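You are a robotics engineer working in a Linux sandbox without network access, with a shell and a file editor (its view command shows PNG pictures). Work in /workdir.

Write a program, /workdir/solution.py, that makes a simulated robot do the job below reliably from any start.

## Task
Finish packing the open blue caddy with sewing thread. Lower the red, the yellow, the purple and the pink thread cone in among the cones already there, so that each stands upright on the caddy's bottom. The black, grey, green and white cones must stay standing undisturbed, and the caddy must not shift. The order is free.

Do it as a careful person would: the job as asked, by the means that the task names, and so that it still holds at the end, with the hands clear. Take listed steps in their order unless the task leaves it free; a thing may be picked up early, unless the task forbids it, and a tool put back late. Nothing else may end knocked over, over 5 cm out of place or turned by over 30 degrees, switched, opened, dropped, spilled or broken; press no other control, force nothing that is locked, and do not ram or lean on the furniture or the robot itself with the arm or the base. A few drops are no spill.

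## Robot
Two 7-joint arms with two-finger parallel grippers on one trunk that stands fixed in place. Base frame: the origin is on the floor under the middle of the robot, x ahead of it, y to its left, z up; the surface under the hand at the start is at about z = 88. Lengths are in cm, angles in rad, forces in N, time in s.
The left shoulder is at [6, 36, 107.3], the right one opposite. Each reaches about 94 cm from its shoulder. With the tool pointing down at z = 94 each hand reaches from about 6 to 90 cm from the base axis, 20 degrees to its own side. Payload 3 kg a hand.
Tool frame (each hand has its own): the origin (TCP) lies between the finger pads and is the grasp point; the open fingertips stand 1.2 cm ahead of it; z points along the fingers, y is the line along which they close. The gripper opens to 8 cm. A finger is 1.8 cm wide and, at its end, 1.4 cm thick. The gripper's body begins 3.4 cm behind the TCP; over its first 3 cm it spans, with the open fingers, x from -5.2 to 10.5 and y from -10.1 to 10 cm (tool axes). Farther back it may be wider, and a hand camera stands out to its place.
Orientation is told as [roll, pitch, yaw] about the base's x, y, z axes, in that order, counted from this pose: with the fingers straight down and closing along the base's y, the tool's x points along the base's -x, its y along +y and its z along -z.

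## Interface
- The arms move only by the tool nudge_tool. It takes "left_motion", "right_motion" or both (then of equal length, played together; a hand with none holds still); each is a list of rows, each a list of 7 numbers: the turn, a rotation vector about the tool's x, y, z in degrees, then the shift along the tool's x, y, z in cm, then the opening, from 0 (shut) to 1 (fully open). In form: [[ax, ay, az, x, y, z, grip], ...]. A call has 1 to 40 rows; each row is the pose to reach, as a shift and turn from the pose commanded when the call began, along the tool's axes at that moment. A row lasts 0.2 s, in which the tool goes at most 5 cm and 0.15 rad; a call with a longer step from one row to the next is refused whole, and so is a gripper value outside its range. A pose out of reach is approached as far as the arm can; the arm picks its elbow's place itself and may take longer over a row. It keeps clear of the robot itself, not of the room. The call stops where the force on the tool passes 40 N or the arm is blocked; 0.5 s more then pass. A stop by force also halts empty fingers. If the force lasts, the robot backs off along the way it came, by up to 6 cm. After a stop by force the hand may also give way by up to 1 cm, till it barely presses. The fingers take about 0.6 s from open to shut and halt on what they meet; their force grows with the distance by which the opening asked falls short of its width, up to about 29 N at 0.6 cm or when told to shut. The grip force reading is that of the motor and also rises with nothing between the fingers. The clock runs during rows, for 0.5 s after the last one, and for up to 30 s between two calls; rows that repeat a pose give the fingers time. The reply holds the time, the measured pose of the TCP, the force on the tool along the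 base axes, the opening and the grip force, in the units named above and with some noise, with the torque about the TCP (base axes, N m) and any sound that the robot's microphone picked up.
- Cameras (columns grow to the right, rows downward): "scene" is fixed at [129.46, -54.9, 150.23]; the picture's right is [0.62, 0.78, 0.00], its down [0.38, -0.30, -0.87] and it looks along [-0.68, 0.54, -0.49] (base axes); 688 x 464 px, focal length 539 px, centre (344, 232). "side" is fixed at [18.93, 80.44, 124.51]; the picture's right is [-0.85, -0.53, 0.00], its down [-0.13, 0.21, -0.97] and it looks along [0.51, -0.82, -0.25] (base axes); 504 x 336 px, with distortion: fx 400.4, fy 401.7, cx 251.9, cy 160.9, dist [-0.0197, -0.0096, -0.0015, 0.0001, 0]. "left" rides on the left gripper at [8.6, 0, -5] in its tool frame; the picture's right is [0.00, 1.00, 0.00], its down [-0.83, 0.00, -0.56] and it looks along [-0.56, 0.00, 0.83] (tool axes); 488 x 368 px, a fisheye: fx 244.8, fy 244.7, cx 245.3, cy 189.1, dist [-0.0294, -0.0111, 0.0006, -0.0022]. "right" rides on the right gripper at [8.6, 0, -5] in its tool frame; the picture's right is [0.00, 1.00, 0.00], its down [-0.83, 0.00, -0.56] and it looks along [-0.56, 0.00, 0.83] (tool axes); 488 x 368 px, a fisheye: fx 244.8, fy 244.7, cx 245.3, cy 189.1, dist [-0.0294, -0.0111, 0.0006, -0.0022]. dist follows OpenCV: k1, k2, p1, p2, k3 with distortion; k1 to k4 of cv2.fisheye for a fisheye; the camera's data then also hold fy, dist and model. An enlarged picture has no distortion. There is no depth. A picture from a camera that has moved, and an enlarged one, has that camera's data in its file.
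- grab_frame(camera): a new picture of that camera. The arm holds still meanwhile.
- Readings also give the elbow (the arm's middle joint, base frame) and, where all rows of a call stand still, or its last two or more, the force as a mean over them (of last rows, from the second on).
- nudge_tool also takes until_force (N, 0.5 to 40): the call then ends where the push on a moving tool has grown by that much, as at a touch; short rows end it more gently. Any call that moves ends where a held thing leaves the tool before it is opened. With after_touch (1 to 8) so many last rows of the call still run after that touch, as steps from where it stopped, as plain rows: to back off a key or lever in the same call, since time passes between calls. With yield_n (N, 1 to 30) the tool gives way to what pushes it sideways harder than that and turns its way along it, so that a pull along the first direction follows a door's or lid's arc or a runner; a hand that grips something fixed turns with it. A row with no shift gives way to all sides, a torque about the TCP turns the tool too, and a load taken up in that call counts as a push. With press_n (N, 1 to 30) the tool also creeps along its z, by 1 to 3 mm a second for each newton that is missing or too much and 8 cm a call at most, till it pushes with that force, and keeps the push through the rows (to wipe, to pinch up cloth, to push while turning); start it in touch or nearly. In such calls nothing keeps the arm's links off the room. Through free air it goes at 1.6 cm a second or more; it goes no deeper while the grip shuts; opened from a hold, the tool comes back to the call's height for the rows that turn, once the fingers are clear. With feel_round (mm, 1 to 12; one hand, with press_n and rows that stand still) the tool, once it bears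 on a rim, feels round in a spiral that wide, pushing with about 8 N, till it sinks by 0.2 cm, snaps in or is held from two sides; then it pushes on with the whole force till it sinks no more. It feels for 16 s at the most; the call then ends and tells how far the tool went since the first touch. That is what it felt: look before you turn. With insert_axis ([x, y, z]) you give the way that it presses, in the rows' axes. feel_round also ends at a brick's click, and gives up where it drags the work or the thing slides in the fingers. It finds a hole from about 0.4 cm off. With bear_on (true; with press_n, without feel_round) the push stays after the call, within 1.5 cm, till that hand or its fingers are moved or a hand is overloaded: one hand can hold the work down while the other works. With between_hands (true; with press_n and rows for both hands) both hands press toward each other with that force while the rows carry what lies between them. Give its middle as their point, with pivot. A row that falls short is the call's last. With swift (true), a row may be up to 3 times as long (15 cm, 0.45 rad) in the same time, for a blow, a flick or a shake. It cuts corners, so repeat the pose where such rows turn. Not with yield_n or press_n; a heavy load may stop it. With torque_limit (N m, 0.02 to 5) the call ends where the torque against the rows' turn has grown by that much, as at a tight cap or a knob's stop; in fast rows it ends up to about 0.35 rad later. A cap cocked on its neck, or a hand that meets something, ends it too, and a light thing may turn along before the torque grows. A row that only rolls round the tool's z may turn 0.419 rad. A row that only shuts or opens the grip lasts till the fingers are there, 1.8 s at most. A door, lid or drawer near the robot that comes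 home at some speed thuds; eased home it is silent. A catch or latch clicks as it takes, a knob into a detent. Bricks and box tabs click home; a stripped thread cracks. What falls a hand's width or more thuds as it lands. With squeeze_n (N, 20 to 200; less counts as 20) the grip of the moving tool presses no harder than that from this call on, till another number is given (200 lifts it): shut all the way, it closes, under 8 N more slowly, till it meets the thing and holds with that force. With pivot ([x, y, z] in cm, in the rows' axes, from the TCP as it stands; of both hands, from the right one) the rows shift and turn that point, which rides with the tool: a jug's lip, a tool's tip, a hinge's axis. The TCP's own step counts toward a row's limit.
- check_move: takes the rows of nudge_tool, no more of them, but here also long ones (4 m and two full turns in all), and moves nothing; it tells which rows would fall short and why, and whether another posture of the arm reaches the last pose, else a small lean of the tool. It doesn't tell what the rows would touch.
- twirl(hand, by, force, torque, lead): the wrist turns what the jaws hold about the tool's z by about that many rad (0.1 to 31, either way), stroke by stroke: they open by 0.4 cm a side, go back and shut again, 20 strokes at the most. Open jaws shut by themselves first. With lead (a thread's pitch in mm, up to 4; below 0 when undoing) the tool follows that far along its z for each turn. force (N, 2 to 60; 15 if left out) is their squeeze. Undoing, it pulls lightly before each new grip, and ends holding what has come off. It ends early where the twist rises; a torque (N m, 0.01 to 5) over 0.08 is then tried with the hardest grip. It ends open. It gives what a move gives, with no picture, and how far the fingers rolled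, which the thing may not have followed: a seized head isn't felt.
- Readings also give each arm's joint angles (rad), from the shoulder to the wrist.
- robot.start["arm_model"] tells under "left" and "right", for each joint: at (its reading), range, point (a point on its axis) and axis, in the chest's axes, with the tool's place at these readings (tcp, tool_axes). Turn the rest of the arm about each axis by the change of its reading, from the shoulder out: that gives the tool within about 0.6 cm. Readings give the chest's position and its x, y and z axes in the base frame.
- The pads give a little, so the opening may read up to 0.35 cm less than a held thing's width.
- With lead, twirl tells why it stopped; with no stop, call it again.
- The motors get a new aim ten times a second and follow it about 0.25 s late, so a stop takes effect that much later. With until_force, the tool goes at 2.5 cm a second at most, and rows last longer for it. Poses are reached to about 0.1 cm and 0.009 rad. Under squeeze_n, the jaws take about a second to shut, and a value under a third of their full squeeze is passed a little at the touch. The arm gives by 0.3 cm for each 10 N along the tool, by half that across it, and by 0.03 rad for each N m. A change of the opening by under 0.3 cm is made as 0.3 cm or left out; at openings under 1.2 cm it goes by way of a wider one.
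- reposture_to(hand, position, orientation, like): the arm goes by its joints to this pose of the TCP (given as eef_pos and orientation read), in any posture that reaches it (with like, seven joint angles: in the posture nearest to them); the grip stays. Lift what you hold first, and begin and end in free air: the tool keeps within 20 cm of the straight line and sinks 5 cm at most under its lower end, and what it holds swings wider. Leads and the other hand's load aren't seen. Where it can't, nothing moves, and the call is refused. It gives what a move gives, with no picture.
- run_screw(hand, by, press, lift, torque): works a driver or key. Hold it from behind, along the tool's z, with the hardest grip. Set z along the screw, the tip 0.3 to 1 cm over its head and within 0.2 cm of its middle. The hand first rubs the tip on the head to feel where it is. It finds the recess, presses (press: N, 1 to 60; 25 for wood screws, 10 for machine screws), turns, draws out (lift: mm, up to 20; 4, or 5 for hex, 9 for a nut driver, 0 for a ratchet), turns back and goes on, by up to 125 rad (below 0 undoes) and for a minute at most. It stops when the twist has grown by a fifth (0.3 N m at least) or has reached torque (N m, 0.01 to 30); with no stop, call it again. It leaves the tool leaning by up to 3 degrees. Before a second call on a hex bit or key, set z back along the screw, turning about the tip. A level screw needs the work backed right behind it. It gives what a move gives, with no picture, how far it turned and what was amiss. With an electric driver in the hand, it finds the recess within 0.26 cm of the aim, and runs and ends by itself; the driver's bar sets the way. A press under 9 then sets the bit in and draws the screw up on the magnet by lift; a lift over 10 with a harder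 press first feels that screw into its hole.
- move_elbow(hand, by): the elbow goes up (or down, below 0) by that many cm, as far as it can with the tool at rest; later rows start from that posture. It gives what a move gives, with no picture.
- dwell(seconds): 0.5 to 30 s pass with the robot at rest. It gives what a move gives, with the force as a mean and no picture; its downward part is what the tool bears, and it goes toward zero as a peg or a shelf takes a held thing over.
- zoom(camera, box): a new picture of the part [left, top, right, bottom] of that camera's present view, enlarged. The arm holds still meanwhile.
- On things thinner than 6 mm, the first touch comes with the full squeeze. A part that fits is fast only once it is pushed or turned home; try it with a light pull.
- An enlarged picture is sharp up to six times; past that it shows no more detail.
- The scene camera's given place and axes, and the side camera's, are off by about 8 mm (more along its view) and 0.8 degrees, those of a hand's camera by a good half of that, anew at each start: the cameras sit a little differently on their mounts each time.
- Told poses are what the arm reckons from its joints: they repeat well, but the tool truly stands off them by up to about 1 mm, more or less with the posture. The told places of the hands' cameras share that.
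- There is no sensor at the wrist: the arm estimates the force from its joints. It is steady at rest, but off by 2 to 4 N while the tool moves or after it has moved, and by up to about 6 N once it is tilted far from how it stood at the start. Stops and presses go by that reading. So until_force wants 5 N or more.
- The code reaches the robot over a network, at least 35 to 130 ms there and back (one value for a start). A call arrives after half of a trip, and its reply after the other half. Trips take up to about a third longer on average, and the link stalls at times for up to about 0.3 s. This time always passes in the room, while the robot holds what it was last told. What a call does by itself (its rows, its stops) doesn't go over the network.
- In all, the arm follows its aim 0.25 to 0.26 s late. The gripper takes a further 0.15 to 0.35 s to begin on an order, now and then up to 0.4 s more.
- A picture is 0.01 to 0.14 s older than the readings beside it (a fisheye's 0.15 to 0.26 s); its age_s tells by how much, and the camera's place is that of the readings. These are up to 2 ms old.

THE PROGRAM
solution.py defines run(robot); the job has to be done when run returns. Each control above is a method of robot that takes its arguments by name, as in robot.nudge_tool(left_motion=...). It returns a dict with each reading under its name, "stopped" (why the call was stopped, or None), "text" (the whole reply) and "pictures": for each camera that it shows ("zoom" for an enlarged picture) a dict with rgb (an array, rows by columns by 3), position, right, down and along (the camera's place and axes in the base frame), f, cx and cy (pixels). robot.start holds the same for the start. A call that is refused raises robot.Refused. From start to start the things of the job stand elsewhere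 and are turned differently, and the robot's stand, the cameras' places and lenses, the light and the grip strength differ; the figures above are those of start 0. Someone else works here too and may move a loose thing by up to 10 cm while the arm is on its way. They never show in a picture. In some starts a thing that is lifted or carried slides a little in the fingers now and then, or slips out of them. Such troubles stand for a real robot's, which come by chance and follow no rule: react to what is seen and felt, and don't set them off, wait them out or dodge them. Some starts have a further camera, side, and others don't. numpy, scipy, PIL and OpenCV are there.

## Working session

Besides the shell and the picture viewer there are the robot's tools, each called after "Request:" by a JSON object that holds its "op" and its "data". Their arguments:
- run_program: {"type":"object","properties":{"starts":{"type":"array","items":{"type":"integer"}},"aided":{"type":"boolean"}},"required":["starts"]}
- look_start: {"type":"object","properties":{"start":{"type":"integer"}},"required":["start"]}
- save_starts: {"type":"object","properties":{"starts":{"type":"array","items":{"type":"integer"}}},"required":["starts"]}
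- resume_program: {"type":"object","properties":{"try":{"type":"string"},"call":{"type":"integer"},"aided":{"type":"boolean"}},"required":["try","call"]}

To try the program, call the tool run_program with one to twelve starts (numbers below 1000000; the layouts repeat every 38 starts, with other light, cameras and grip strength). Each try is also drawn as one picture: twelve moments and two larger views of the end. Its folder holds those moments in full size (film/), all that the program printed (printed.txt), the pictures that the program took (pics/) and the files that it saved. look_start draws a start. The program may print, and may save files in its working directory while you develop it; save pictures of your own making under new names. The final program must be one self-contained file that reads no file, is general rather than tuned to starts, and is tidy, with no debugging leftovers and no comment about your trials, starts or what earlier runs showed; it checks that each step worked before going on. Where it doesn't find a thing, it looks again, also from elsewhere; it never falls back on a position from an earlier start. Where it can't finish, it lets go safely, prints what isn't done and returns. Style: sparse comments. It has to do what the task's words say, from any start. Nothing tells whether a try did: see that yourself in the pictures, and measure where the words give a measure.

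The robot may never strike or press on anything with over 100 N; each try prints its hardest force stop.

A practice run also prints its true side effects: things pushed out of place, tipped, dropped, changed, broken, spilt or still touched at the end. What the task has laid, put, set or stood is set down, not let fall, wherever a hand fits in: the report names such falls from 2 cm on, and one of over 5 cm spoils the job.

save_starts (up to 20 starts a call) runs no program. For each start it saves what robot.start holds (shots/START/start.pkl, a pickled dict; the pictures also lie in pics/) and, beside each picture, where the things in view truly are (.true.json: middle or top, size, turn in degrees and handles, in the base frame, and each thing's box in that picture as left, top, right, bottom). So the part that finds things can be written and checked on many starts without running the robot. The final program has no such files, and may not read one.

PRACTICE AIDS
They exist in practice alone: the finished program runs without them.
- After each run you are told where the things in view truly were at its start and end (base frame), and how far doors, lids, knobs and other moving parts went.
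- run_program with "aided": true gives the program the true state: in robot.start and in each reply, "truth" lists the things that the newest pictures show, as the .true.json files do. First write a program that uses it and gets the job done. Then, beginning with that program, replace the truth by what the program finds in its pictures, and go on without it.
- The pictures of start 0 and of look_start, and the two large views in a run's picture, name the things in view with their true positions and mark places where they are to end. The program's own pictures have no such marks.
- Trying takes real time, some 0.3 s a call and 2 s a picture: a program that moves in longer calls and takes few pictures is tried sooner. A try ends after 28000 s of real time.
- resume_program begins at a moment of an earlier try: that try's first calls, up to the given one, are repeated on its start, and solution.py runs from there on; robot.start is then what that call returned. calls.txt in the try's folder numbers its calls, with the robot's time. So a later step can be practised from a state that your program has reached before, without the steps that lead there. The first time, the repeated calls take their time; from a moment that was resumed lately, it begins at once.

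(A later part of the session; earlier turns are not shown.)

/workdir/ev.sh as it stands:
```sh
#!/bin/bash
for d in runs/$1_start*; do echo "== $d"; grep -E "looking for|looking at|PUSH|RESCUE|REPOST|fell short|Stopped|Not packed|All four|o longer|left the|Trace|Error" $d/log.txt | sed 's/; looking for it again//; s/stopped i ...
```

```bash
cd /workdir && ./ev.sh 020 && wc -l src/*.py && tail -80 runs/020_start81/log.txt | cut -c1-220
```

```text
== runs/020_start76
      1 pink: the cone is not where it was
      1 All four cones stand in the caddy.
== runs/020_start77
      1 All four cones stand in the caddy.
== runs/020_start78
      1 pink: the cone is not where it was
      1 All four cones stand in the caddy.
== runs/020_start79
      1 purple: the cone is not where it was
      1 All four cones stand in the caddy.
== runs/020_start80
      1 All four cones stand in the caddy.
== runs/020_start81
      1   79.8 r tcp[ 60.78 -24.62 102.94] err8.56 y12 l40 op0.0 f[0.0, 1.4, 2.0] rel[ 0.22  0.02 -9.24] cone[61.0, -24.6, 93.7] tilt0 row 6 (right hand): the held thing left the tool
      1 purple: the cone slipped out
      1   194.0 l tcp[ 58.46  39.11 104.13] err7.37 y-177 l-20 op3.74 f[1.9, -2.8, -0.3] rel[  0.04   0.29 -10.43] cone[58.5, 39.4, 93.7] tilt0 row 6 (left hand): the held thing left the tool
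      1 red: the cone slipped out
      1   357.6 l tcp[ 89.45  30.77 111.44] err0.11 y-3 l20 op2.93 f[0.8, -2.1, 0.8] rel[ -0.35   8.73 -20.84] cone[89.1, 39.5, 90.6] tilt93 row 13 (left hand): the held thing left the tool
      1 yellow: the cone slipped out
      1 Stopped: no grasp fits
      1 Not packed: yellow
   87 src/aided.py
   50 src/dev.py
   14 src/exp1.py
   14 src/exp2.py
  352 src/p1_geom.py
  272 src/p2_vision.py
  107 src/p3_arm.py
  342 src/p4_job.py
   16 src/topple.py
 1254 total
PLAN right purple [ 61.06 -24.59  88.  ] [84.62 -8.25 88.4 ] score0.49 lean15 depth2.4 (12, 8.0, 9, 6.6)
  274.1 l tcp[ 65.98  20.49 119.72] err0.06 y-104 l-9 op7.99 f[1.7, -1.4, -1.2]   J[ 0.48  0.2  -0.2   1.5  -0.12  1.46 -1.52]
  277.9 l tcp[ 51.96  42.05 124.01] err0.06 y-18 l12 op7.99 f[1.3, -1.7, 0.4]   J[ 0.26 -0.45 -0.35  2.12 -0.07  1.25 -0.36]
  280.6 r tcp[ 61.08 -24.52 112.47] err0.08 y12 l15 op7.97 f[-1.1, -1.9, 0.7] rel[ -0.08  -0.08 -18.77] cone[61.0, -24.6, 93.7] tilt0  J[ 0.02 -0.12  0.18  2.15  0.04  0.86 -0.03]
   CHECK every row is in reach
  285.6 r tcp[ 61.06 -24.62 102.26] err0.05 y12 l15 op7.97 f[-0.2, 1.0, 2.7] rel[-0.06  0.02 -8.56] cone[61.0, -24.6, 93.7] tilt0  J[ 0.02 -0.01  0.18  2.29 -0.    0.6   0.  ]
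   look 36 confirm_grasp
   fit confirm purple [ 61.   -24.59  88.  ] moved0.06 m1.00
  287.3 r tcp[ 61.02 -24.66 100.56] err0.08 y12 l15 op7.97 f[-2.4, 1.5, 2.8] rel[-0.02  0.06 -6.86] cone[61.0, -24.6, 93.7] tilt0  J[ 0.02  0.02  0.18  2.31 -0.01  0.55  0.01]
   look 37 confirm_grasp
   fit confirm purple [ 61.   -24.59  88.  ] moved0.01 m1.00
  289.1 r tcp[ 61.01 -24.62  98.91] err0.08 y12 l15 op7.97 f[-2.8, 1.2, 2.3] rel[-0.01  0.02 -5.21] cone[61.0, -24.6, 93.7] tilt0  J[ 0.02  0.05  0.18  2.33 -0.02  0.51  0.01]
   look 38 confirm_grasp
   fit confirm purple [ 60.98 -24.61  88.  ] moved0.02 m1.00
  290.8 r tcp[ 61.02 -24.64  97.05] err0.07 y12 l15 op7.97 f[-0.3, 0.7, 1.3] rel[-0.02  0.04 -3.35] cone[61.0, -24.6, 93.7] tilt0  J[ 0.03  0.08  0.18  2.34 -0.04  0.45  0.02]
   look 39 confirm_grasp
   fit confirm purple [ 61.03 -24.6   88.  ] moved0.05 m0.98
  292.4 r tcp[ 61.02 -24.64  97.06] err0.06 y12 l15 op7.97 f[-0.5, 0.2, 1.3] rel[-0.02  0.04 -3.36] cone[61.0, -24.6, 93.7] tilt0  J[ 0.03  0.08  0.18  2.34 -0.04  0.45  0.02]
  294.1 r tcp[ 61.01 -24.59  97.06] err0.04 y12 l15 op4.94 f[-0.9, -0.4, 2.0] rel[ 0.09 -0.01 -3.26] cone[61.1, -24.6, 93.8] tilt0  J[ 0.03  0.08  0.18  2.34 -0.04  0.45  0.02]
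  297.4 r tcp[ 61.   -24.63 111.49] err0.04 y12 l15 op4.94 f[-0.1, 0.8, 0.8] rel[ 0.    0.03 -3.29] cone[61.0, -24.6, 108.2] tilt0  J[ 0.03 -0.12  0.17  2.17  0.04  0.83 -0.03]
   look 40 hang_g
   fit hang purple [ 60.97 -24.57 102.56] moved0.07 m1.00
   HANG [-0.    0.   -8.93] 1.3
  299.0 r tcp[ 61.01 -24.63 111.55] err0.05 y12 l15 op4.94 f[0.6, 0.5, -0.5] rel[-0.01  0.03 -3.35] cone[61.0, -24.6, 108.2] tilt0  J[ 0.03 -0.12  0.17  2.17  0.04  0.83 -0.03]
  302.6 r tcp[ 83.01  -8.88 111.54] err0.07 y9 l15 op4.8 f[0.4, -0.8, 0.7] rel[-0.01 -0.02 -4.04] cone[83.0, -8.9, 107.5] tilt1  J[ 0.27  0.87  0.18  0.72 -0.2   1.3   0.24]
   look 41 hang_g
   fit hang purple [ 82.85  -8.93 101.8 ] moved0.17 m0.96
   HANG [-0.   -0.   -9.74] 0.9
  304.4 r tcp[ 83.02  -8.89 111.5 ] err0.07 y9 l15 op4.8 f[0.6, -0.8, 1.0] rel[-0.02 -0.01 -4.  ] cone[83.0, -8.9, 107.5] tilt1  J[ 0.27  0.87  0.18  0.73 -0.2   1.3   0.24]
  310.0 r tcp[ 84.67  -8.3  100.12] err0.07 y9 l15 op4.8 f[-0.7, 0.5, -0.1] rel[ 0.03  0.   -4.02] cone[84.7, -8.3, 96.1] tilt1  J[ 0.27  0.95  0.16  0.87 -0.2   1.07  0.26]
  312.9 r tcp[84.66 -8.27 98.2 ] err1.07 y10 l15 op4.8 f[-0.8, 0.7, 1.6] rel[ 0.04 -0.03 -4.  ] cone[84.7, -8.3, 94.2] tilt1 stopped in row 12 (right hand): the force on the tool changed by as much as was asked; the J[ 0
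  314.2 r tcp[84.66 -8.27 98.19] err0.01 y10 l15 op5.21 f[-1.1, 0.6, 1.7] rel[-0.06 -0.03 -4.09] cone[84.6, -8.3, 94.1] tilt0  J[ 0.26  0.95  0.16  0.91 -0.21  1.03  0.26]
  315.2 r tcp[84.66 -8.27 98.19] err0.01 y10 l15 op5.59 f[-1.2, 0.8, 1.8] rel[-0.06 -0.03 -4.09] cone[84.6, -8.3, 94.1] tilt0  J[ 0.26  0.95  0.16  0.91 -0.21  1.03  0.26]
  316.4 r tcp[84.66 -8.27 98.19] err0.01 y10 l15 op6.6 f[-0.9, 0.9, 1.8] rel[-0.06 -0.03 -4.09] cone[84.6, -8.3, 94.1] tilt0  J[ 0.26  0.95  0.16  0.91 -0.21  1.03  0.26]
  319.4 r tcp[ 82.97  -8.89 111.5 ] err0.03 y10 l15 op6.6 f[0.6, 1.5, 2.2] rel[  1.63   0.59 -17.4 ] cone[84.6, -8.3, 94.1] tilt0  J[ 0.28  0.86  0.17  0.74 -0.18  1.3   0.23]
  320.5 r tcp[ 82.97  -8.89 111.49] err0.03 y10 l15 op7.99 f[0.6, 1.7, 2.5] rel[  1.63   0.59 -17.39] cone[84.6, -8.3, 94.1] tilt0  J[ 0.28  0.86  0.17  0.74 -0.18  1.3   0.23]
  324.5 r tcp[ 74.89  -8.35 113.47] err0.11 y99 l-7 op7.99 f[0.7, 1.0, -0.4] rel[  3.51  -4.15 -19.37] cone[78.4, -12.5, 94.1] tilt0  J[ 0.28  0.81  0.32  0.71 -0.36  1.69 -1.25]
  328.5 r tcp[ 80.02  -2.74 115.39] err0.03 y188 l-30 op7.99 f[-0.4, 1.4, 1.0] rel[  4.58  -5.56 -21.29] cone[84.6, -8.3, 94.1] tilt0  J[ 0.11  0.64  0.51  1.18 -0.57  0.94 -2.58]
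   look 42 look_at_look_into_caddy
   fit contents blue [84.88 -1.99 88.  ] moved0.03 m0.78
   INSPECT set() [('pink', array([89.94, -2.43])), ('grey', array([ 91.26, -12.48])), ('green', array([78.43,  8.56])), ('white', array([ 78.21, -12.59])), ('purple', array([84.52, -8.26])), ('black', array([91.48,  8.52
PLAN left yellow [91.28 30.67 88.  ] [79.1  -2.09 88.4 ] score0.58 lean20 depth2.4 (-4, 8.0, -28, 5.7)
  333.4 r tcp[ 65.97 -22.31 119.65] err0.07 y103 l-9 op7.99 f[-1.2, 0.0, 3.9]   J[ 0.    0.18  0.3   1.52 -0.21  1.46 -1.47]
  337.2 r tcp[ 52.04 -42.02 124.01] err0.05 y18 l12 op7.99 f[-1.5, 1.4, 2.2]   J[-0.32 -0.42  0.12  2.11  0.16  1.26 -0.55]
  341.0 l tcp[ 89.09  30.83 112.42] err0.09 y-4 l20 op7.99 f[1.1, -1.3, 0.6] rel[  2.11  -0.23 -18.72] cone[91.2, 30.6, 93.7] tilt0  J[ 0.18  0.88 -0.28  0.72  0.24  1.22 -0.07]
   CHECK every row is in reach
  346.1 l tcp[ 91.24  30.72 102.21] err0.14 y-4 l20 op7.99 f[1.3, -2.6, 0.0] rel[-0.04 -0.12 -8.51] cone[91.2, 30.6, 93.7] tilt0  J[ 0.17  1.   -0.25  0.77  0.24  1.05 -0.08]
   look 43 confirm_grasp
   fit confirm yellow [90.91 30.62 88.  ] moved0.37 m1.00
  347.8 l tcp[ 90.91  30.59 100.57] err0.04 y-4 l20 op7.99 f[0.5, -2.8, 0.2] rel[ 0.29  0.01 -6.87] cone[91.2, 30.6, 93.7] tilt0  J[ 0.19  0.97 -0.25  0.87  0.24  0.98 -0.08]
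   look 44 confirm_grasp
   fit confirm yellow [90.9  30.63 88.  ] moved0.01 m1.00
  349.6 l tcp[90.91 30.64 98.78] err0.07 y-4 l20 op7.99 f[0.9, -2.7, -0.2] rel[ 0.29 -0.04 -5.08] cone[91.2, 30.6, 93.7] tilt0  J[ 0.19  0.98 -0.25  0.9   0.24  0.95 -0.09]
   look 45 confirm_grasp
   fit confirm yellow [90.92 30.61 88.  ] moved0.03 m1.00
  351.3 l tcp[90.86 30.61 97.06] err0.08 y-4 l20 op7.99 f[0.6, -3.3, 1.2] rel[ 0.34 -0.01 -3.36] cone[91.2, 30.6, 93.7] tilt0  J[ 0.2   0.98 -0.25  0.94  0.25  0.89 -0.09]
   look 46 confirm_grasp
   fit confirm yellow [90.91 30.58 88.  ] moved0.03 m1.00
  352.9 l tcp[90.86 30.62 97.08] err0.07 y-4 l20 op7.99 f[0.9, -3.3, 1.0] rel[ 0.34 -0.02 -3.38] cone[91.2, 30.6, 93.7] tilt0  J[ 0.2   0.98 -0.25  0.94  0.25  0.89 -0.09]
  354.6 l tcp[90.87 30.58 97.08] err0.04 y-4 l20 op4.92 f[1.4, -1.7, 1.0] rel[ 0.33 -0.08 -3.28] cone[91.2, 30.5, 93.8] tilt0  J[ 0.2   0.98 -0.24  0.94  0.25  0.89 -0.09]
  357.6 l tcp[ 89.45  30.77 111.44] err0.11 y-3 l20 op2.93 f[0.8, -2.1, 0.8] rel[ -0.35   8.73 -20.84] cone[89.1, 39.5, 90.6] tilt93 stopped in row 13 (left hand): the held thing left the tool; the commanded pose is now 
  359.0 l tcp[ 89.46  30.81 111.44] err0.04 y-3 l20 op5.66 f[0.5, -2.6, 0.5] rel[  0.54   8.79 -20.84] cone[90.0, 39.6, 90.6] tilt93  J[ 0.17  0.89 -0.25  0.73  0.21  1.19 -0.05]
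yellow: the cone slipped out; looking for it again
  362.3 l tcp[ 89.45  30.81 111.44] err0.03 y-3 l20 op7.97 f[0.7, -2.6, 0.4] rel[  0.85   8.89 -20.84] cone[90.3, 39.7, 90.6] tilt94  J[ 0.17  0.89 -0.25  0.73  0.21  1.19 -0.05]
  364.1 l tcp[ 79.19  31.42 117.04] err0.05 y-4 l0 op7.97 f[0.4, -1.2, 0.3]   J[ 0.17  0.74 -0.25  0.73  0.17  1.69 -0.05]
   look 47 look_at_<genexpr>
  369.5 l tcp[ 76.03  16.08 116.16] err0.09 y-97 l-15 op7.97 f[1.3, -0.4, -2.5]   J[ 0.39  0.75 -0.07  0.72 -0.21  1.72 -1.39]
  373.5 l tcp[ 80.04  -1.09 115.35] err0.02 y-191 l-30 op7.97 f[0.9, -2.7, 1.1] rel[  4.76   4.79 -21.25] cone[84.8, 3.7, 94.1] tilt0  J[ 0.35  0.67  0.23  1.07 -0.36  0.93 -2.69]
   look 48 look_at_look_into_caddy
   fit contents blue [84.97 -2.03 88.  ] moved0.08 m0.95
   INSPECT set() [('pink', array([89.94, -2.58])), ('grey', array([ 91.41, -12.63])), ('white', array([ 78.36, -12.59])), ('green', array([78.43,  8.56])), ('purple', array([84.52, -8.26])), ('black', array([91.48,  8.52
   CHECK left hand would fall short: row 3, 4, 5, 6, 7, 8, 9 (row 3: joint 7 at its end (1 is at the shoulder); short by 7.0 cm and 0.122 rad; another posture of the arm reaches the last pose)
   CHECK left hand would fall short: row 3, 4, 5, 6, 7, 8, 9, 10 (row 3: joint 7 at its end (1 is at the shoulder); short by 7.0 cm and 0.122 rad; another posture of the arm reaches the last pose)
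   CHECK left hand would fall short: row 3, 4, 5, 6, 7, 8, 9 (row 3: joint 7 at its end (1 is at the shoulder); short by 6.8 cm and 0.122 rad; another posture of the arm reaches the last pose)
   CHECK left hand would fall short: row 3, 4, 5, 6, 7, 8, 9 (row 3: joint 7 at its end (1 is at the shoulder); short by 6.8 cm and 0.122 rad; another posture of the arm reaches the last pose)
PLAN left yellow [90.1 39.6 88. ] [79.1  -2.09 88.4 ] score0.64 lean15 depth2.4 (2, 8.0, -28, 5.7)
Stopped: no grasp fits
  378.7 l tcp[ 66.05  20.49 119.74] err0.07 y-104 l-9 op7.97 f[-0.3, -1.1, -1.3]   J[ 0.3   0.19 -0.    1.5  -0.15  1.46 -1.5 ]
  382.6 l tcp[ 51.94  41.96 124.1 ] err0.12 y-18 l12 op7.97 f[1.0, -1.7, -0.2]   J[ 0.09 -0.43 -0.21  2.12 -0.01  1.25 -0.41]
Not packed: yellow
```

```bash
cd /workdir && cat src/p1_geom.py src/p2_vision.py
```

```text
"""Stand the four loose thread cones in the blue caddy. Lengths in cm, angles in degrees."""
from collections import Counter, namedtuple
from functools import lru_cache
from itertools import chain, islice, product

import cv2
import numpy as np
from scipy import ndimage
from scipy.optimize import least_squares, linear_sum_assignment, minimize
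from scipy.spatial.transform import Rotation

LOOSE = ("red", "yellow", "purple", "pink")
FIXED = ("black", "grey", "green", "white")
MOST_TRIES = 8
UP, UPRIGHT = np.array([0.0, 0.0, 1.0]), np.eye(3)

TABLE, COUNTER_FRONT = 88.0, 40.0
CONE_HEIGHT, CONE_RADIUS, CORE_RADIUS = 11.5, 3.2, 1.15
TAPER = 0.2
LYING_TILT, LYING_HEIGHT, RIGHTING_LEAN = 93.4, 3.0, -40
CADDY_HALF = np.array([11.0, 15.0])
CADDY_WALL, CADDY_RIM, CADDY_FLOOR = 0.3, TABLE + 10.0, TABLE + 0.4
CARRY, LOOKOUT_HEIGHT = TABLE + 23.5, TABLE + 36

SIDE = {"left": 1, "right": -1}
SHOULDER = {hand: np.array([6.0, 36.0 * side, 107.3]) for hand, side in SIDE.items()}
ARM_LENGTH, WRIST_BACK, WRIST_OFFSET = 71.3, 20.7, 8.8
FULL_OPENING, NARROW_OPENING, RELEASE_OPENING = 8.0, 6.6, 5.7
GRASP_DEPTHS = (2.4, 1.8)
HAND_CAMERA = np.array([8.6, 0.0, -5.0])
MIN_CLEARANCE = 0.2

# A positive lean points the fingers along the yaw direction, which lowers the hand's camera.
Plan = namedtuple("Plan", "score hand colour goal lean depth pick place", defaults=(None,) * 4)
Stance = namedtuple("Stance", "score yaw opening")
Pose = namedtuple("Pose", "point yaw lean")
Rescue = namedtuple("Rescue", "hand colour goal lean pick place")


# ---------------------------------------------------------------- geometry

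def unit(v):
    return v / (np.linalg.norm(v, axis=-1, keepdims=True) + 1e-12)


def heading(angle):
    return np.array([np.cos(np.radians(angle)), np.sin(np.radians(angle)), 0.0])


def bearing(v):
    return float(np.degrees(np.arctan2(v[1], v[0])))


def at_height(point, z):
    return np.array([point[0], point[1], z])


def apart(a, b):
    return float(np.hypot(a[0] - b[0], a[1] - b[1]))


def turned(angle):
    return np.column_stack([heading(angle), heading(angle + 90), UP])


def tool_axes(yaw, lean):
    ahead, c, s = heading(yaw), np.cos(np.radians(lean)), np.sin(np.radians(lean))
    return np.column_stack([-c * ahead - s * UP, heading(yaw + 90), s * ahead - c * UP])


def wrist_centre(hand, point, axes):
    flange = point - WRIST_BACK * axes[:, 2]
    back = SHOULDER[hand] - flange
    return flange + WRIST_OFFSET * unit(back - (back @ axes[:, 2]) * axes[:, 2])


def overreach(hand, point, axes):
    return np.linalg.norm(wrist_centre(hand, point, axes) - SHOULDER[hand]) - ARM_LENGTH


def within_reach(hand, point, axes):
    """The point, drawn in toward the shoulder as far as the arm's length demands."""
    for _ in range(8):
        excess = overreach(hand, point, axes)
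        if excess < 0.01:
            break
        point = point + excess * unit(at_height(SHOULDER[hand] - point, 0))
    return point


@lru_cache
def hand_shape(opening):
    """Spheres (x, y, z, radius) in tool axes that cover the hand."""
    across = np.linspace(-10.1, 10.1, 27)
    spheres = [(x, y, -3.4, 0) for x in (-1.7, -0.6, 0.6, 1.7) for y in across]
    spheres += [(s * x, y, z, 0) for s in (-1, 1) for y in across
                for x, z in ((2.1, -5), (2.5, -7), (3.0, -9), (3.7, -11))]
    spheres += [(x, y, z, 0) for x in (-5.2, -3.6) for y in np.linspace(-2, 2, 6) for z in (-4.1, -6.2, -8.4)]
    spheres += [(x, s * (opening / 2 + y), z, 0) for x in (-0.9, 0, 0.9) for s in (-1, 1)
                for y, z in ((0, 1.2), (1.4, 1.2), (1.4, -0.7), (2.0, -1.5), (2.6, -2.4))]
    spheres += [(9.3, 0, -6, 2.1), (6.5, 0, -8, 0.8), (4.5, 0, -9, 0.8), (0, 0, -15, 4.6), (0, 0, -21, 5.2)]
    return np.array(spheres, float)


FOOT_RING = np.array([CONE_RADIUS * heading(a) for a in range(0, 360, 10)])


def hand_extent(axes, direction):
    """How far the open hand stands out from its grasp point in a direction."""
    shape = hand_shape(FULL_OPENING)[:-2]
    return float((shape @ np.r_[direction @ axes, 1]).max())


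def arm_spheres(hand, point, axes, opening):
    shape = hand_shape(opening)
    wrist = wrist_centre(hand, point, axes)
    forearm = wrist + np.arange(0, 31, 6)[:, None] * unit(SHOULDER[hand] - wrist)
    return np.vstack([point + shape[:, :3] @ axes.T, forearm]), np.r_[shape[:, 3], np.full(len(forearm), 6.2)]


def cone_distance(points, feet):
    x, y, z = points.T[:, None] - feet.T[:, :, None]
    r = np.sqrt(x * x + y * y)
    side = r - np.minimum(CONE_RADIUS, 3.4 - 0.116 * z)
    thread = np.maximum(np.maximum(side, 0.52 * (r - 2.24) + 0.855 * (z - 10.0)), z - 10.55)
    return np.minimum(thread, np.maximum(r - 1.3, z - CONE_HEIGHT))


class Caddy:
    """Made from a sighting; its own x runs along the short side."""

    def __init__(self, seen):
        self.centre, self.axes = at_height(seen.origin, CADDY_FLOOR), seen.axes

    def local(self, points):
        return (points - self.centre) @ self.axes[:, :2]

    def world(self, local):
        return self.centre + local @ self.axes[:, :2].T

    def outside(self, points):
        """Level distance from the outer faces, negative within."""
        d = np.abs(self.local(points)) - CADDY_HALF
        return np.linalg.norm(np.maximum(d, 0), axis=-1) + np.minimum(d.max(axis=-1), 0)

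    def holds(self, foot):
        return self.outside(foot) < 0

    def distance(self, points):
        aside = np.abs(self.outside(points) + CADDY_WALL / 2) - CADDY_WALL / 2
        return np.maximum(aside, points[:, 2] - CADDY_RIM)


class Bench:
    """What is known of the things on the counter; cones are kept by the middle of their foot."""

    def __init__(self, caddy, fixed, cones):
        self.caddy, self.fixed, self.cones = caddy, fixed, cones

    def after(self, colour, foot):
        return Bench(self.caddy, self.fixed, {**self.cones, colour: foot})

    def places(self):
        return {**self.fixed, **self.cones}

    def feet(self, without=None):
        return [foot for colour, foot in self.places().items() if colour != without]

    def packed(self, colour):
        return colour in self.cones and self.caddy.holds(self.cones[colour])

    def clearance(self, points, radii, without):
        """Least distance of the spheres from the caddy and the other cones; more than 1.5 cm is as good as 1.5."""
        low = points[:, 2] - radii < CADDY_FLOOR + CONE_HEIGHT + 1.5
        points, feet = points[low], np.array(self.feet(without))
        distances = np.minimum(cone_distance(points, feet).min(axis=0), self.caddy.distance(points))
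        return float((distances - radii[low]).min(initial=1.5))

    def back_edge(self):
        """Unmapped things may stand farther back than the things of the job."""
        wall = self.caddy.centre[0] + np.abs(self.caddy.axes[0, :2]) @ CADDY_HALF
        return max([wall] + [foot[0] + CONE_RADIUS for foot in self.feet()]) + 2.0


# ---------------------------------------------------------------- planning

def nearer_hand(point):
    return min(SIDE, key=lambda hand: apart(point, SHOULDER[hand]))


def lay_out(bench, todo, hands, reach_scale):
    """A place in the caddy for each of these hands: wide gaps all round, but not too far to reach."""
    caddy = bench.caddy
    taken = caddy.local(np.array([foot for colour, foot in bench.places().items() if colour not in todo]))
    shoulders = caddy.local(np.array([SHOULDER[hand] for hand in hands]))
    room = CADDY_HALF - CADDY_WALL - CONE_RADIUS
    pairs = np.triu_indices(len(hands), 1)

    def cost(values):
        spots = values.reshape(-1, 2)
        to_taken = np.linalg.norm(spots[:, None] - taken, axis=2).ravel()
        mutual = np.linalg.norm(spots[pairs[0]] - spots[pairs[1]], axis=1)
        gaps = np.r_[(room - np.abs(spots)).ravel(), np.r_[to_taken, mutual] - 2 * CONE_RADIUS]
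        stretch = np.linalg.norm(spots - shoulders, axis=1)
        return np.logaddexp.reduce(np.r_[-gaps / 0.3, (stretch - reach_scale) / 1.5])

    guesses = np.random.default_rng(0).uniform(-1, 1, (24, len(hands), 2)) * room * 0.8
    best = min((minimize(cost, guess.ravel()) for guess in guesses), key=lambda result: result.fun)
    return [caddy.world(spot) for spot in best.x.reshape(-1, 2)]


def column_clearance(bench, hand, colour, foot, axes, depth, opening):
    """Least clearance of arm and cone between the carrying height and the cone standing at foot."""
    grasp = foot + (CONE_HEIGHT - depth) * UP
    if overreach(hand, grasp, axes) > 0:
        return -np.inf
    least = np.inf
    for z in np.linspace(grasp[2], CARRY, 7 if overreach(hand, at_height(grasp, CARRY), axes) > 0 else 1):
        point = within_reach(hand, at_height(grasp, z), axes)
        points, radii = arm_spheres(hand, point, axes, opening)
        points, radii = np.vstack([points, point - grasp + foot + FOOT_RING]), np.r_[radii, np.zeros(len(FOOT_RING))]
        least = min(least, bench.clearance(points, radii, colour))
        if least < MIN_CLEARANCE:
            break
    return least


def best_stance(bench, hand, colour, foot, lean, depth, openings):
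    """The best way to turn and open the hand about a cone that stands at foot, or None."""
    outward = bearing(foot - SHOULDER[hand])
    if abs(lean) <= 5:
        turns = range(-90, 181, 15)
    else:
        turns = range(-40, 41, 10) if lean > 0 else range(140, 196, 10)
    stances = []
    for turn in turns:
        yaw = outward - SIDE[hand] * turn
        axes = tool_axes(yaw, lean)
        for opening in openings:
            clearance = column_clearance(bench, hand, colour, foot, axes, depth, opening)
            if clearance >= MIN_CLEARANCE:
                overhang = max(0, foot[0] + hand_extent(axes, heading(0)) - bench.back_edge())
                cost = 2 * np.exp(-clearance / 0.5) + 0.002 * abs(turn - 180 * (lean < 0))
                stances.append(Stance(-cost - 0.15 * (overhang + openings[0] - opening), yaw, opening))
            if not -1 < clearance < 1.2:
                break
    return max(stances, default=None)


def plan_move(bench, hand, colour, goal, banned):
    """The best single grasp that takes a cone to the goal. The lean stays, so the cone stays upright."""
    best = Plan(-5.0, hand, colour, goal)
    for lean in sorted(range(-50, 56, 5), key=abs):
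        for depth in GRASP_DEPTHS:
            own = 0.5 * depth - 0.012 * abs(lean) - 0.15 * (lean < 0)
            if own < best.score or (hand, colour, lean) in banned:
                continue
            place = best_stance(bench, hand, colour, goal, lean, depth, (NARROW_OPENING, RELEASE_OPENING))
            pick = place and best_stance(bench, hand, colour, bench.cones[colour], lean, depth,
                                         (FULL_OPENING, NARROW_OPENING))
            if pick and own + pick.score + place.score > best.score:
                best = Plan(own + pick.score + place.score, hand, colour, goal, lean, depth, pick, place)
    return best


def total_score(plans):
    return sum(plan.score - max(0, -plan.score) for plan in plans)


def plan_filling(bench, todo, places, banned):
    """The best moves that fill the (hand, place) pairs in their order."""
    if not places:
        return []
    (hand, goal), *later = places
    return max(([plan_move(bench, hand, colour, goal, banned)]
                + plan_filling(bench.after(colour, goal), [other for other in todo if other != colour], later, banned)
                for colour in todo if nearer_hand(bench.cones[colour]) == hand), key=total_score)


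def shifted(bench, plans, banned, rng):
    """The same moves with some of their goals a little elsewhere."""
    for plan in plans:
        goal = plan.goal + at_height(rng.normal(0, 0.45, 2), 0) * (rng.random() < 0.5)
        yield plan_move(bench, plan.hand, plan.colour, goal, banned)
        bench = bench.after(plan.colour, goal)


def plan_relay(bench, plan, spots, banned):
    """For a plan that no single grasp can carry out: a move to a bare spot from which one can, or None."""
    ways = [[plan_move(bench, plan.hand, plan.colour, spot, banned),
             plan_move(bench.after(plan.colour, spot), nearer_hand(spot), plan.colour, plan.goal, banned)]
            for spot in spots]
    return max((way for way in ways if way[0].pick and way[1].pick), key=total_score, default=[None])[0]


def plan_job(bench, todo, spots, banned, earlier):
    """Moves that fill the caddy from the far end. Where room is tight, more ways are tried and then refined."""
    def roomy(plans):
        return min(plan.score for plan in plans) > -0.2

    hands = [nearer_hand(bench.cones[colour]) for colour in todo]
    ways = []
    for reach_scale in (95, 93):
        places = sorted(zip(hands, lay_out(bench, todo, hands, reach_scale)),
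                        key=lambda pair: -apart(pair[1], SHOULDER[pair[0]]))
        ways.append(plan_filling(bench, todo, places, banned))
        if roomy(ways[-1]):
            return ways[-1]
    places = [(plan.hand, plan.goal) for plan in earlier if plan.colour in todo and bench.caddy.holds(plan.goal)]
    if sorted(hand for hand, _ in places) == sorted(hands):
        ways.append(plan_filling(bench, todo, places, banned))
    best, rng = max(ways, key=total_score), np.random.default_rng(0)
    for plan in best:
        relay = None if plan.pick else plan_relay(bench, plan, spots, banned)
        if relay:
            return [relay]
    for _ in range(20 * len(todo)):
        if not roomy(best):
            best = max(best, list(shifted(bench, best, banned, rng)), key=total_score)
    return best


def plan_rescues(bench, colour, seen, spots):
    """Ways to take a fallen cone to a bare spot: upright if possible, else lying with its tip toward the arm."""
    hold = CONE_HEIGHT - GRASP_DEPTHS[0]
    grasp, tip = seen.origin + hold * seen.axes[:, 2], bearing(seen.axes[:, 2])
    hand = nearer_hand(grasp)
    spots = [spot for spot in spots if nearer_hand(spot) == hand and 45 < apart(spot, SHOULDER[hand]) < 80
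             and bench.caddy.outside(spot) > 7 and all(apart(spot, foot) > 10 for foot in bench.feet(without=colour))]

    def pose(point, yaw, lean):
        outward = bearing(point - SHOULDER[hand])
        yaw = outward - SIDE[hand] * ((SIDE[hand] * (outward - yaw) + 120) % 360 - 120)
        axes = tool_axes(yaw, lean)
        room = bench.clearance(*arm_spheres(hand, point, axes, FULL_OPENING), colour)
        return Pose(point, yaw, lean) if room > 0.8 and overreach(hand, point, axes) < 0 else None

    def places(twist, lean):
        for turn, spot in product((0, 30, -30), spots):
            outward = bearing(spot - SHOULDER[hand]) + turn
            point = at_height(spot - 3.5 * heading(outward), grasp[2])
            if lean == RIGHTING_LEAN and abs(twist) <= 15:
                yield spot, pose(spot + hold * UP, outward, lean + LYING_TILT)
            elif apart(point, grasp) > 3 and pose(point, outward + 180, RIGHTING_LEAN):
                yield spot, pose(point, outward + 180 + twist, lean)
< truncated lines 346-366 >
           "blue": (216, 14, 0.36)}
DEEP_RED = 0.43
# A cone's shoulder against the brightness of its white tip. The caddy's blue light falsifies the colour of its side.
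SHOULDER_TINTS = {"red": (0.67, 0.24, 0.23), "yellow": (0.84, 0.74, 0.31), "purple": (0.42, 0.33, 0.58),
                  "pink": (0.84, 0.72, 0.73), "black": (0.24, 0.23, 0.24), "grey": (0.57, 0.58, 0.61),
                  "green": (0.40, 0.54, 0.44), "white": (0.91, 0.92, 0.94)}

# A convex shape in its own axes: points that span it, and points well within it.
Shape = namedtuple("Shape", "hull filling")
THREAD = Shape(rings([(3.33, 1.03), (2.27, 10.0), (1.33, 10.55)], 5),
               rings([(2.5, 2.0), (2.2, 5.0), (1.9, 8.5)], 60))
BOX = Shape(lattice([-1, 1], [-1, 1], [0, 1]).reshape(-1, 3) * [*CADDY_HALF, CADDY_RIM - TABLE],
            lattice([-0.9, 0, 0.9], [-0.9, -0.3, 0.3, 0.9], [0.1, 0.9]).reshape(-1, 3) * [*CADDY_HALF, CADDY_RIM - TABLE])

# The ways a thing may have moved: shifts along, then turns about, the base axes.
STANDING, ON_COUNTER, ANYHOW = [0, 1], [0, 1, 5], [0, 1, 2, 3, 4, 5]

MOUNT_DOUBT = [0.35, 0.35, 0.55, 0.27, 0.27, 0.27]

Sighting = namedtuple("Sighting", "origin axes match")
Edges = namedtuple("Edges", "points pixels normals share")


class View:
    """One picture; the mount corrects its camera's told place (a shift, then a turn, in the camera's axes)."""

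    def __init__(self, picture, mount=(0.0,) * 6):
        self.picture = picture
        self.focal = np.array([picture["f"], picture.get("fy", picture["f"])])
        self.middle = np.array([picture["cx"], picture["cy"]])
        self.dist = np.r_[picture.get("dist", []), np.zeros(4)][:4]
        self.fisheye = picture.get("model") == "fisheye"
        self.remount(mount)
        self.rgb = np.asarray(picture["rgb"], np.float32)
        self.rgb = self.rgb / self.counter_tint()
        self.hsv = cv2.cvtColor(cv2.GaussianBlur(self.rgb, (0, 0), 0.8), cv2.COLOR_RGB2HSV)
        self.masks = {}

    def remount(self, mount):
        told = np.column_stack([self.picture[name] for name in ("right", "down", "along")])
        self.position = self.picture["position"] + told @ mount[:3]
        self.axes = told @ Rotation.from_rotvec(mount[3:], degrees=True).as_matrix()

    def project(self, points):
        local = (points - self.position) @ self.axes
        flat, depth = local[..., :2], local[..., 2:]
        if self.fisheye:
            radius = np.linalg.norm(flat, axis=-1, keepdims=True) + 1e-9
            angle = np.minimum(np.arctan2(radius, depth), 1.5)
            flat = flat / radius * angle * np.polyval([*self.dist[::-1], 1], angle ** 2)
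        else:
            flat = flat / np.maximum(depth, 1.0)
            flat = flat * np.polyval([*self.dist[1::-1], 1], np.minimum((flat ** 2).sum(-1, keepdims=True), 1))
        return self.middle + self.focal * flat

    @staticmethod
    def sample(image, pixels):
        """The image's values at a two-dimensional array of pixels, NaN outside it."""
        return cv2.remap(image, pixels.astype(np.float32), None, cv2.INTER_LINEAR,
                         borderMode=cv2.BORDER_CONSTANT, borderValue=(np.nan,) * 4)

    def counter_tint(self):
        seen = self.sample(self.rgb, self.project(lattice(range(45, 100), range(-65, 65), [TABLE])[:, :, 0]))
        least, most = seen.min(axis=2), seen.max(axis=2)
        pale = seen[(least > 0.6 * most) & (least > 60) & (most < 250)]
        return np.median(pale / pale.mean(axis=1, keepdims=True), axis=0) if len(pale) > 50 else np.float32(1)

    def mask(self, colour):
        if colour not in self.masks:
            hue, tolerance, least = COLOURS[colour]
            h, s, v = cv2.split(self.hsv)
            inside = (np.abs((h - hue + 180) % 360 - 180) < tolerance) & (s > least) & (v > 14)
            if colour in ("red", "pink"):
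                deep = ndimage.binary_opening(inside & (s > DEEP_RED) & (v > 30), iterations=1)
                from_deep = cv2.distanceTransform((~deep).astype(np.uint8), cv2.DIST_L2, 3)
                inside &= from_deep < 20 if colour == "red" else from_deep > 5
            inside = cv2.medianBlur(inside.astype(np.uint8), 5)
            self.masks[colour] = ndimage.binary_fill_holes(inside).astype(np.float32)
        return self.masks[colour]

    def outline(self, hull, count=120):
        """Points round a convex body's outline, their pixels and the outward normals there."""
        rays = hull - self.position
        toward = unit(unit(rays).mean(axis=0))
        flat = rays @ np.linalg.svd(toward[None])[2][1:].T / np.maximum(rays @ toward, 0.1)[:, None]
        loop = cv2.convexHull((1000 * flat).astype(np.float32), returnPoints=False).ravel()
        loop = np.r_[loop, loop[0]]
        run = np.r_[0, np.cumsum(np.linalg.norm(np.diff(flat[loop], axis=0), axis=1))]
        stations = (np.arange(count) + 0.5) / count * run[-1]
        points = np.column_stack([np.interp(stations, run, values) for values in hull[loop].T])
        pixels = self.project(points)
        normals = unit((np.roll(pixels, -1, axis=0) - np.roll(pixels, 1, axis=0))[:, ::-1] * [1, -1])
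        return points, pixels, normals * np.sign(((pixels - pixels.mean(axis=0)) * normals).sum())

    def edges(self, shape, colour, origin, axes, reach):
        """Where the colour ends, looked for within reach (pixels) of the shape's outline."""
        points, pixels, normals = self.outline(origin + shape.hull @ axes.T)
        offsets = np.arange(-reach - 4, reach + 5)
        profiles = self.sample(self.mask(colour), pixels[:, None] + offsets[:, None] * normals[:, None])
        in_view = np.isfinite(profiles[:, reach:reach + 9]).all(axis=1)
        if shape is THREAD:
            to_core = origin + 11.0 * axes[:, 2] - self.position
            in_view &= np.linalg.norm(np.cross(unit(points - self.position), to_core), axis=1) > 1.7
        step = ndimage.correlate1d(profiles, np.r_[np.ones(4), 0, -np.ones(4)] / 4, axis=1)[:, 4:-4]
        step = np.nan_to_num(step) - 0.2 * np.abs(offsets[4:-4]) / reach
        pixels = pixels + offsets[4:-4][step.argmax(axis=1), None] * normals
        # The edge lies where the colour is half way between that within and that without.
        across = self.sample(self.rgb, pixels[:, None] + np.arange(-4, 4.1, 0.5)[:, None] * normals[:, None])
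        across -= (1.0 if colour == "blue" else 0.7) * across.mean(axis=2, keepdims=True)
        within, without = across[:, :3].mean(axis=1), across[:, -3:].mean(axis=1)
        contrast = ((within - without) ** 2).sum(axis=1)
        part = np.einsum("nkc,nc->nk", across[:, 3:-3] - without[:, None], within - without) / (contrast[:, None] + 1)
        pixels = pixels + 0.5 * (np.clip(part, 0, 1) - 0.5).sum(axis=1, keepdims=True) * normals
        good = in_view & (step.max(axis=1) > 0.5) & (contrast > 60)
        share = good.sum() / max(in_view.sum(), 0.4 * len(good))
        return Edges((points[good] - origin) @ axes, pixels[good], normals[good], share)

    def misfit(self, edges, origin, axes):
        return ((self.project(origin + edges.points @ axes.T) - edges.pixels) * edges.normals).sum(axis=1)

    def filled(self, shape, colour, origins, axes):
        """How much of the shape shows the colour, for each of the origins."""
        values = self.sample(self.mask(colour), self.project(origins[:, None] + shape.filling @ axes.T))
        return np.nansum(values, axis=1) / np.maximum(np.isfinite(values).sum(axis=1), 0.5 * len(shape.filling))

    def disc(self, centres, radius):
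        """From -1 to 1, how plainly a level disc is lighter than what surrounds it, for each of the centres."""
        within, without = (self.sample(self.rgb.mean(axis=2), self.project(centres[:, None] + rings([(r, 0)], 15)))
                           for r in (radius - 0.15, radius + 0.15))
        return np.nan_to_num(np.tanh((within - without) / 25)).mean(axis=1)

    def tint_errors(self, foot):
        """How unlike each of the shoulder tints that of the cone at foot is; its brightness counts for little."""
        circles = rings([(1.8, 10.3), (0.9, CONE_HEIGHT)], 20).reshape(2, -1, 3)
        shoulder, tip = np.nanmedian(self.sample(self.rgb, self.project(foot + circles)), axis=1)
        errors = shoulder / (tip.mean() + 1) - np.array(list(SHOULDER_TINTS.values()))
        return np.linalg.norm(errors - 0.75 * errors.mean(axis=1, keepdims=True), axis=1)


def displaced(origin, axes, freedom, values):
    change = np.zeros(6)
    change[freedom] = values
    return origin + change[:3], Rotation.from_rotvec(change[3:], degrees=True).as_matrix() @ axes


def fit(view, shape, colour, origin, axes, freedom, doubt=2.0):
    """Move a shape, known to within doubt cm, till its outline lies on the colour's edges."""
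    first = doubt * view.focal[0] / np.linalg.norm(origin + axes @ shape.filling.mean(axis=0) - view.position)
    for reach in np.geomspace(np.clip(first, 4, 45), 3, 5).round().astype(int):
        edges = view.edges(shape, colour, origin, axes, reach)
        if len(edges.points) < 12:
            return Sighting(origin, axes, 0.0)

        def residuals(values):
            return np.r_[view.misfit(edges, *displaced(origin, axes, freedom, values)), 0.3 * values]

        solution = least_squares(residuals, np.zeros(len(freedom)), loss="cauchy", f_scale=reach / 4, max_nfev=12)
        origin, axes = displaced(origin, axes, freedom, solution.x)
    close = np.mean(np.abs(view.misfit(edges, origin, axes)) < 2)
    filled = view.filled(shape, colour, origin[None], axes)[0]
    return Sighting(origin, axes, float(close * edges.share * min(1, filled / 0.65)))


def search(view, shape, colour, height, turns, freedom):
    """Sightings of a shape anywhere on the counter, tried with each of the given axes; the best comes first."""
    size = np.ptp(shape.hull, axis=0)[0]
    places = lattice(np.arange(COUNTER_FRONT, 116, size / 8), np.arange(-80, 81, size / 8), [height]).reshape(-1, 3)
    found = []
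    for axes in turns:
        filled = view.filled(shape, colour, places, axes)
        for _ in range(3):
            if filled.max() < 0.45:
                break
            near = np.linalg.norm(places - places[filled.argmax()], axis=1) < 1.2 * size
            start = places[near & (filled > 0.93 * filled.max())].mean(axis=0)
            found.append(fit(view, shape, colour, start, axes, freedom, size / 3))
            filled[near] = 0
    return sorted((seen for seen in found if seen.origin[0] > COUNTER_FRONT), key=lambda seen: -seen.match)


def standing_cones(view, colour, caddy):
    return [seen for seen in search(view, THREAD, colour, TABLE, [UPRIGHT], STANDING)
            if seen.match > 0.6 and caddy.outside(seen.origin) > 1.5]


def lying_cones(view, colour, caddy):
    turns = Rotation.from_euler("yz", [(LYING_TILT, angle) for angle in range(0, 360, 30)], degrees=True).as_matrix()
    return [seen for seen in search(view, THREAD, colour, TABLE + LYING_HEIGHT, turns, ON_COUNTER)
            if seen.match > 0.75 and caddy.outside(seen.origin) > 0]


def cones_in_caddy(view, caddy, known):
    """The feet, by colour, of the cones that stand in the caddy, found by the circles of their tips and shoulders.

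    Which is which is told by their tints and by where they are known to have stood."""
    room = CADDY_HALF - CONE_RADIUS + 0.4
    spots = lattice(np.arange(-room[0], room[0], 0.15), np.arange(-room[1], room[1], 0.15), [0]).reshape(-1, 3)
    feet = caddy.world(spots[:, :2])
    plainness = (view.disc(feet + CONE_HEIGHT * UP, CORE_RADIUS) + view.disc(feet + 10.0 * UP, 2.27)) / 2
    found = []
    while plainness.max() > 0.38:
        found.append(feet[plainness.argmax()])
        plainness[np.linalg.norm(feet - found[-1], axis=1) < 5.5] = -1
    colours = list(SHOULDER_TINTS)
    costs = np.zeros((len(found), len(colours)))
    for cost, foot in zip(costs, found):
        was_there = np.array([colour in known and apart(known[colour], foot) < 1.5 for colour in colours])
        cost += view.tint_errors(foot) ** 2 - 0.03 * np.isin(colours, FIXED) - 0.1 * was_there
    return {colours[tint]: found[cone] for cone, tint in zip(*linear_sum_assignment(costs))}


def bare_spots(view, hand):
    """Places on the hand's side of the counter with only its even, colourless top near them; the roomiest first."""
    places = lattice(range(44, 88), SIDE[hand] * np.arange(-10, 56), [TABLE])[:, :, 0]
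    _, s, v = cv2.split(np.nan_to_num(view.sample(view.hsv, view.project(places))))
    bare = (ndimage.morphological_gradient(v, size=3) < 0.1 * v) & (s < 0.07) & (v > 0.45 * np.percentile(v, 90))
    room = ndimage.distance_transform_edt(np.pad(bare, 1))[1:-1, 1:-1]
    spots = []
    while room.max() > 4.5:
        spots.append(places.reshape(-1, 3)[room.argmax()])
        room[np.linalg.norm(places - spots[-1], axis=2) < 9] = 0
    return spots


def calibrate(views, things):
    """Adjust the hand cameras' mounts and the things' places till all outlines agree; returns the mounts.

    views lists (hand, view) pairs; things holds a Sighting for each colour and is brought up to date."""
    def unpack(values):
        mounts = dict(zip(SIDE, values[:12].reshape(2, 6)))
        for hand, view in views:
            view.remount(mounts[hand])
        return mounts, {colour: displaced(thing.origin, thing.axes, ON_COUNTER, change * [1, 1, colour == "blue"])
                        for (colour, thing), change in zip(things.items(), values[12:].reshape(-1, 3))}

    def residuals(values):
        poses = unpack(values)[1]
        misfits = np.concatenate([view.misfit(edges, *poses[colour]) for view, colour, edges in outlines])
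        softened = 0.2 * np.sign(misfits) * np.sqrt(np.log1p((misfits / 0.7) ** 2))
        return np.r_[softened, values[:12] / np.tile(MOUNT_DOUBT, 2), 0.05 * values[12:]]

    values = np.zeros(12 + 3 * len(things))
    for doubt in (2.5, 0.7):
        outlines = []
        for colour, pose in unpack(values)[1].items():
            shape, freedom = (BOX, ANYHOW) if colour == "blue" else (THREAD, [0, 1, 2])
            for _, view in views:
                seen = fit(view, shape, colour, *pose, freedom, doubt)
                if seen.match > 0.6 and np.linalg.norm(seen.origin - view.position) < 60:
                    edges = view.edges(shape, colour, seen.origin, seen.axes, 3)
                    # The caddy's foot fades into its shadow, and a cone's core hides part of its shoulder.
                    sharp = (edges.points[:, 2] > 9.9) == (colour == "blue")
                    sharp &= np.abs(view.misfit(edges, seen.origin, seen.axes)) < 2
                    outlines.append((view, colour, Edges(*(part[sharp] for part in edges[:3]), edges.share)))
        values = least_squares(residuals, values).x
    mounts, poses = unpack(values)
    things.update({colour: Sighting(*pose, things[colour].match) for colour, pose in poses.items()})
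    return mounts
```

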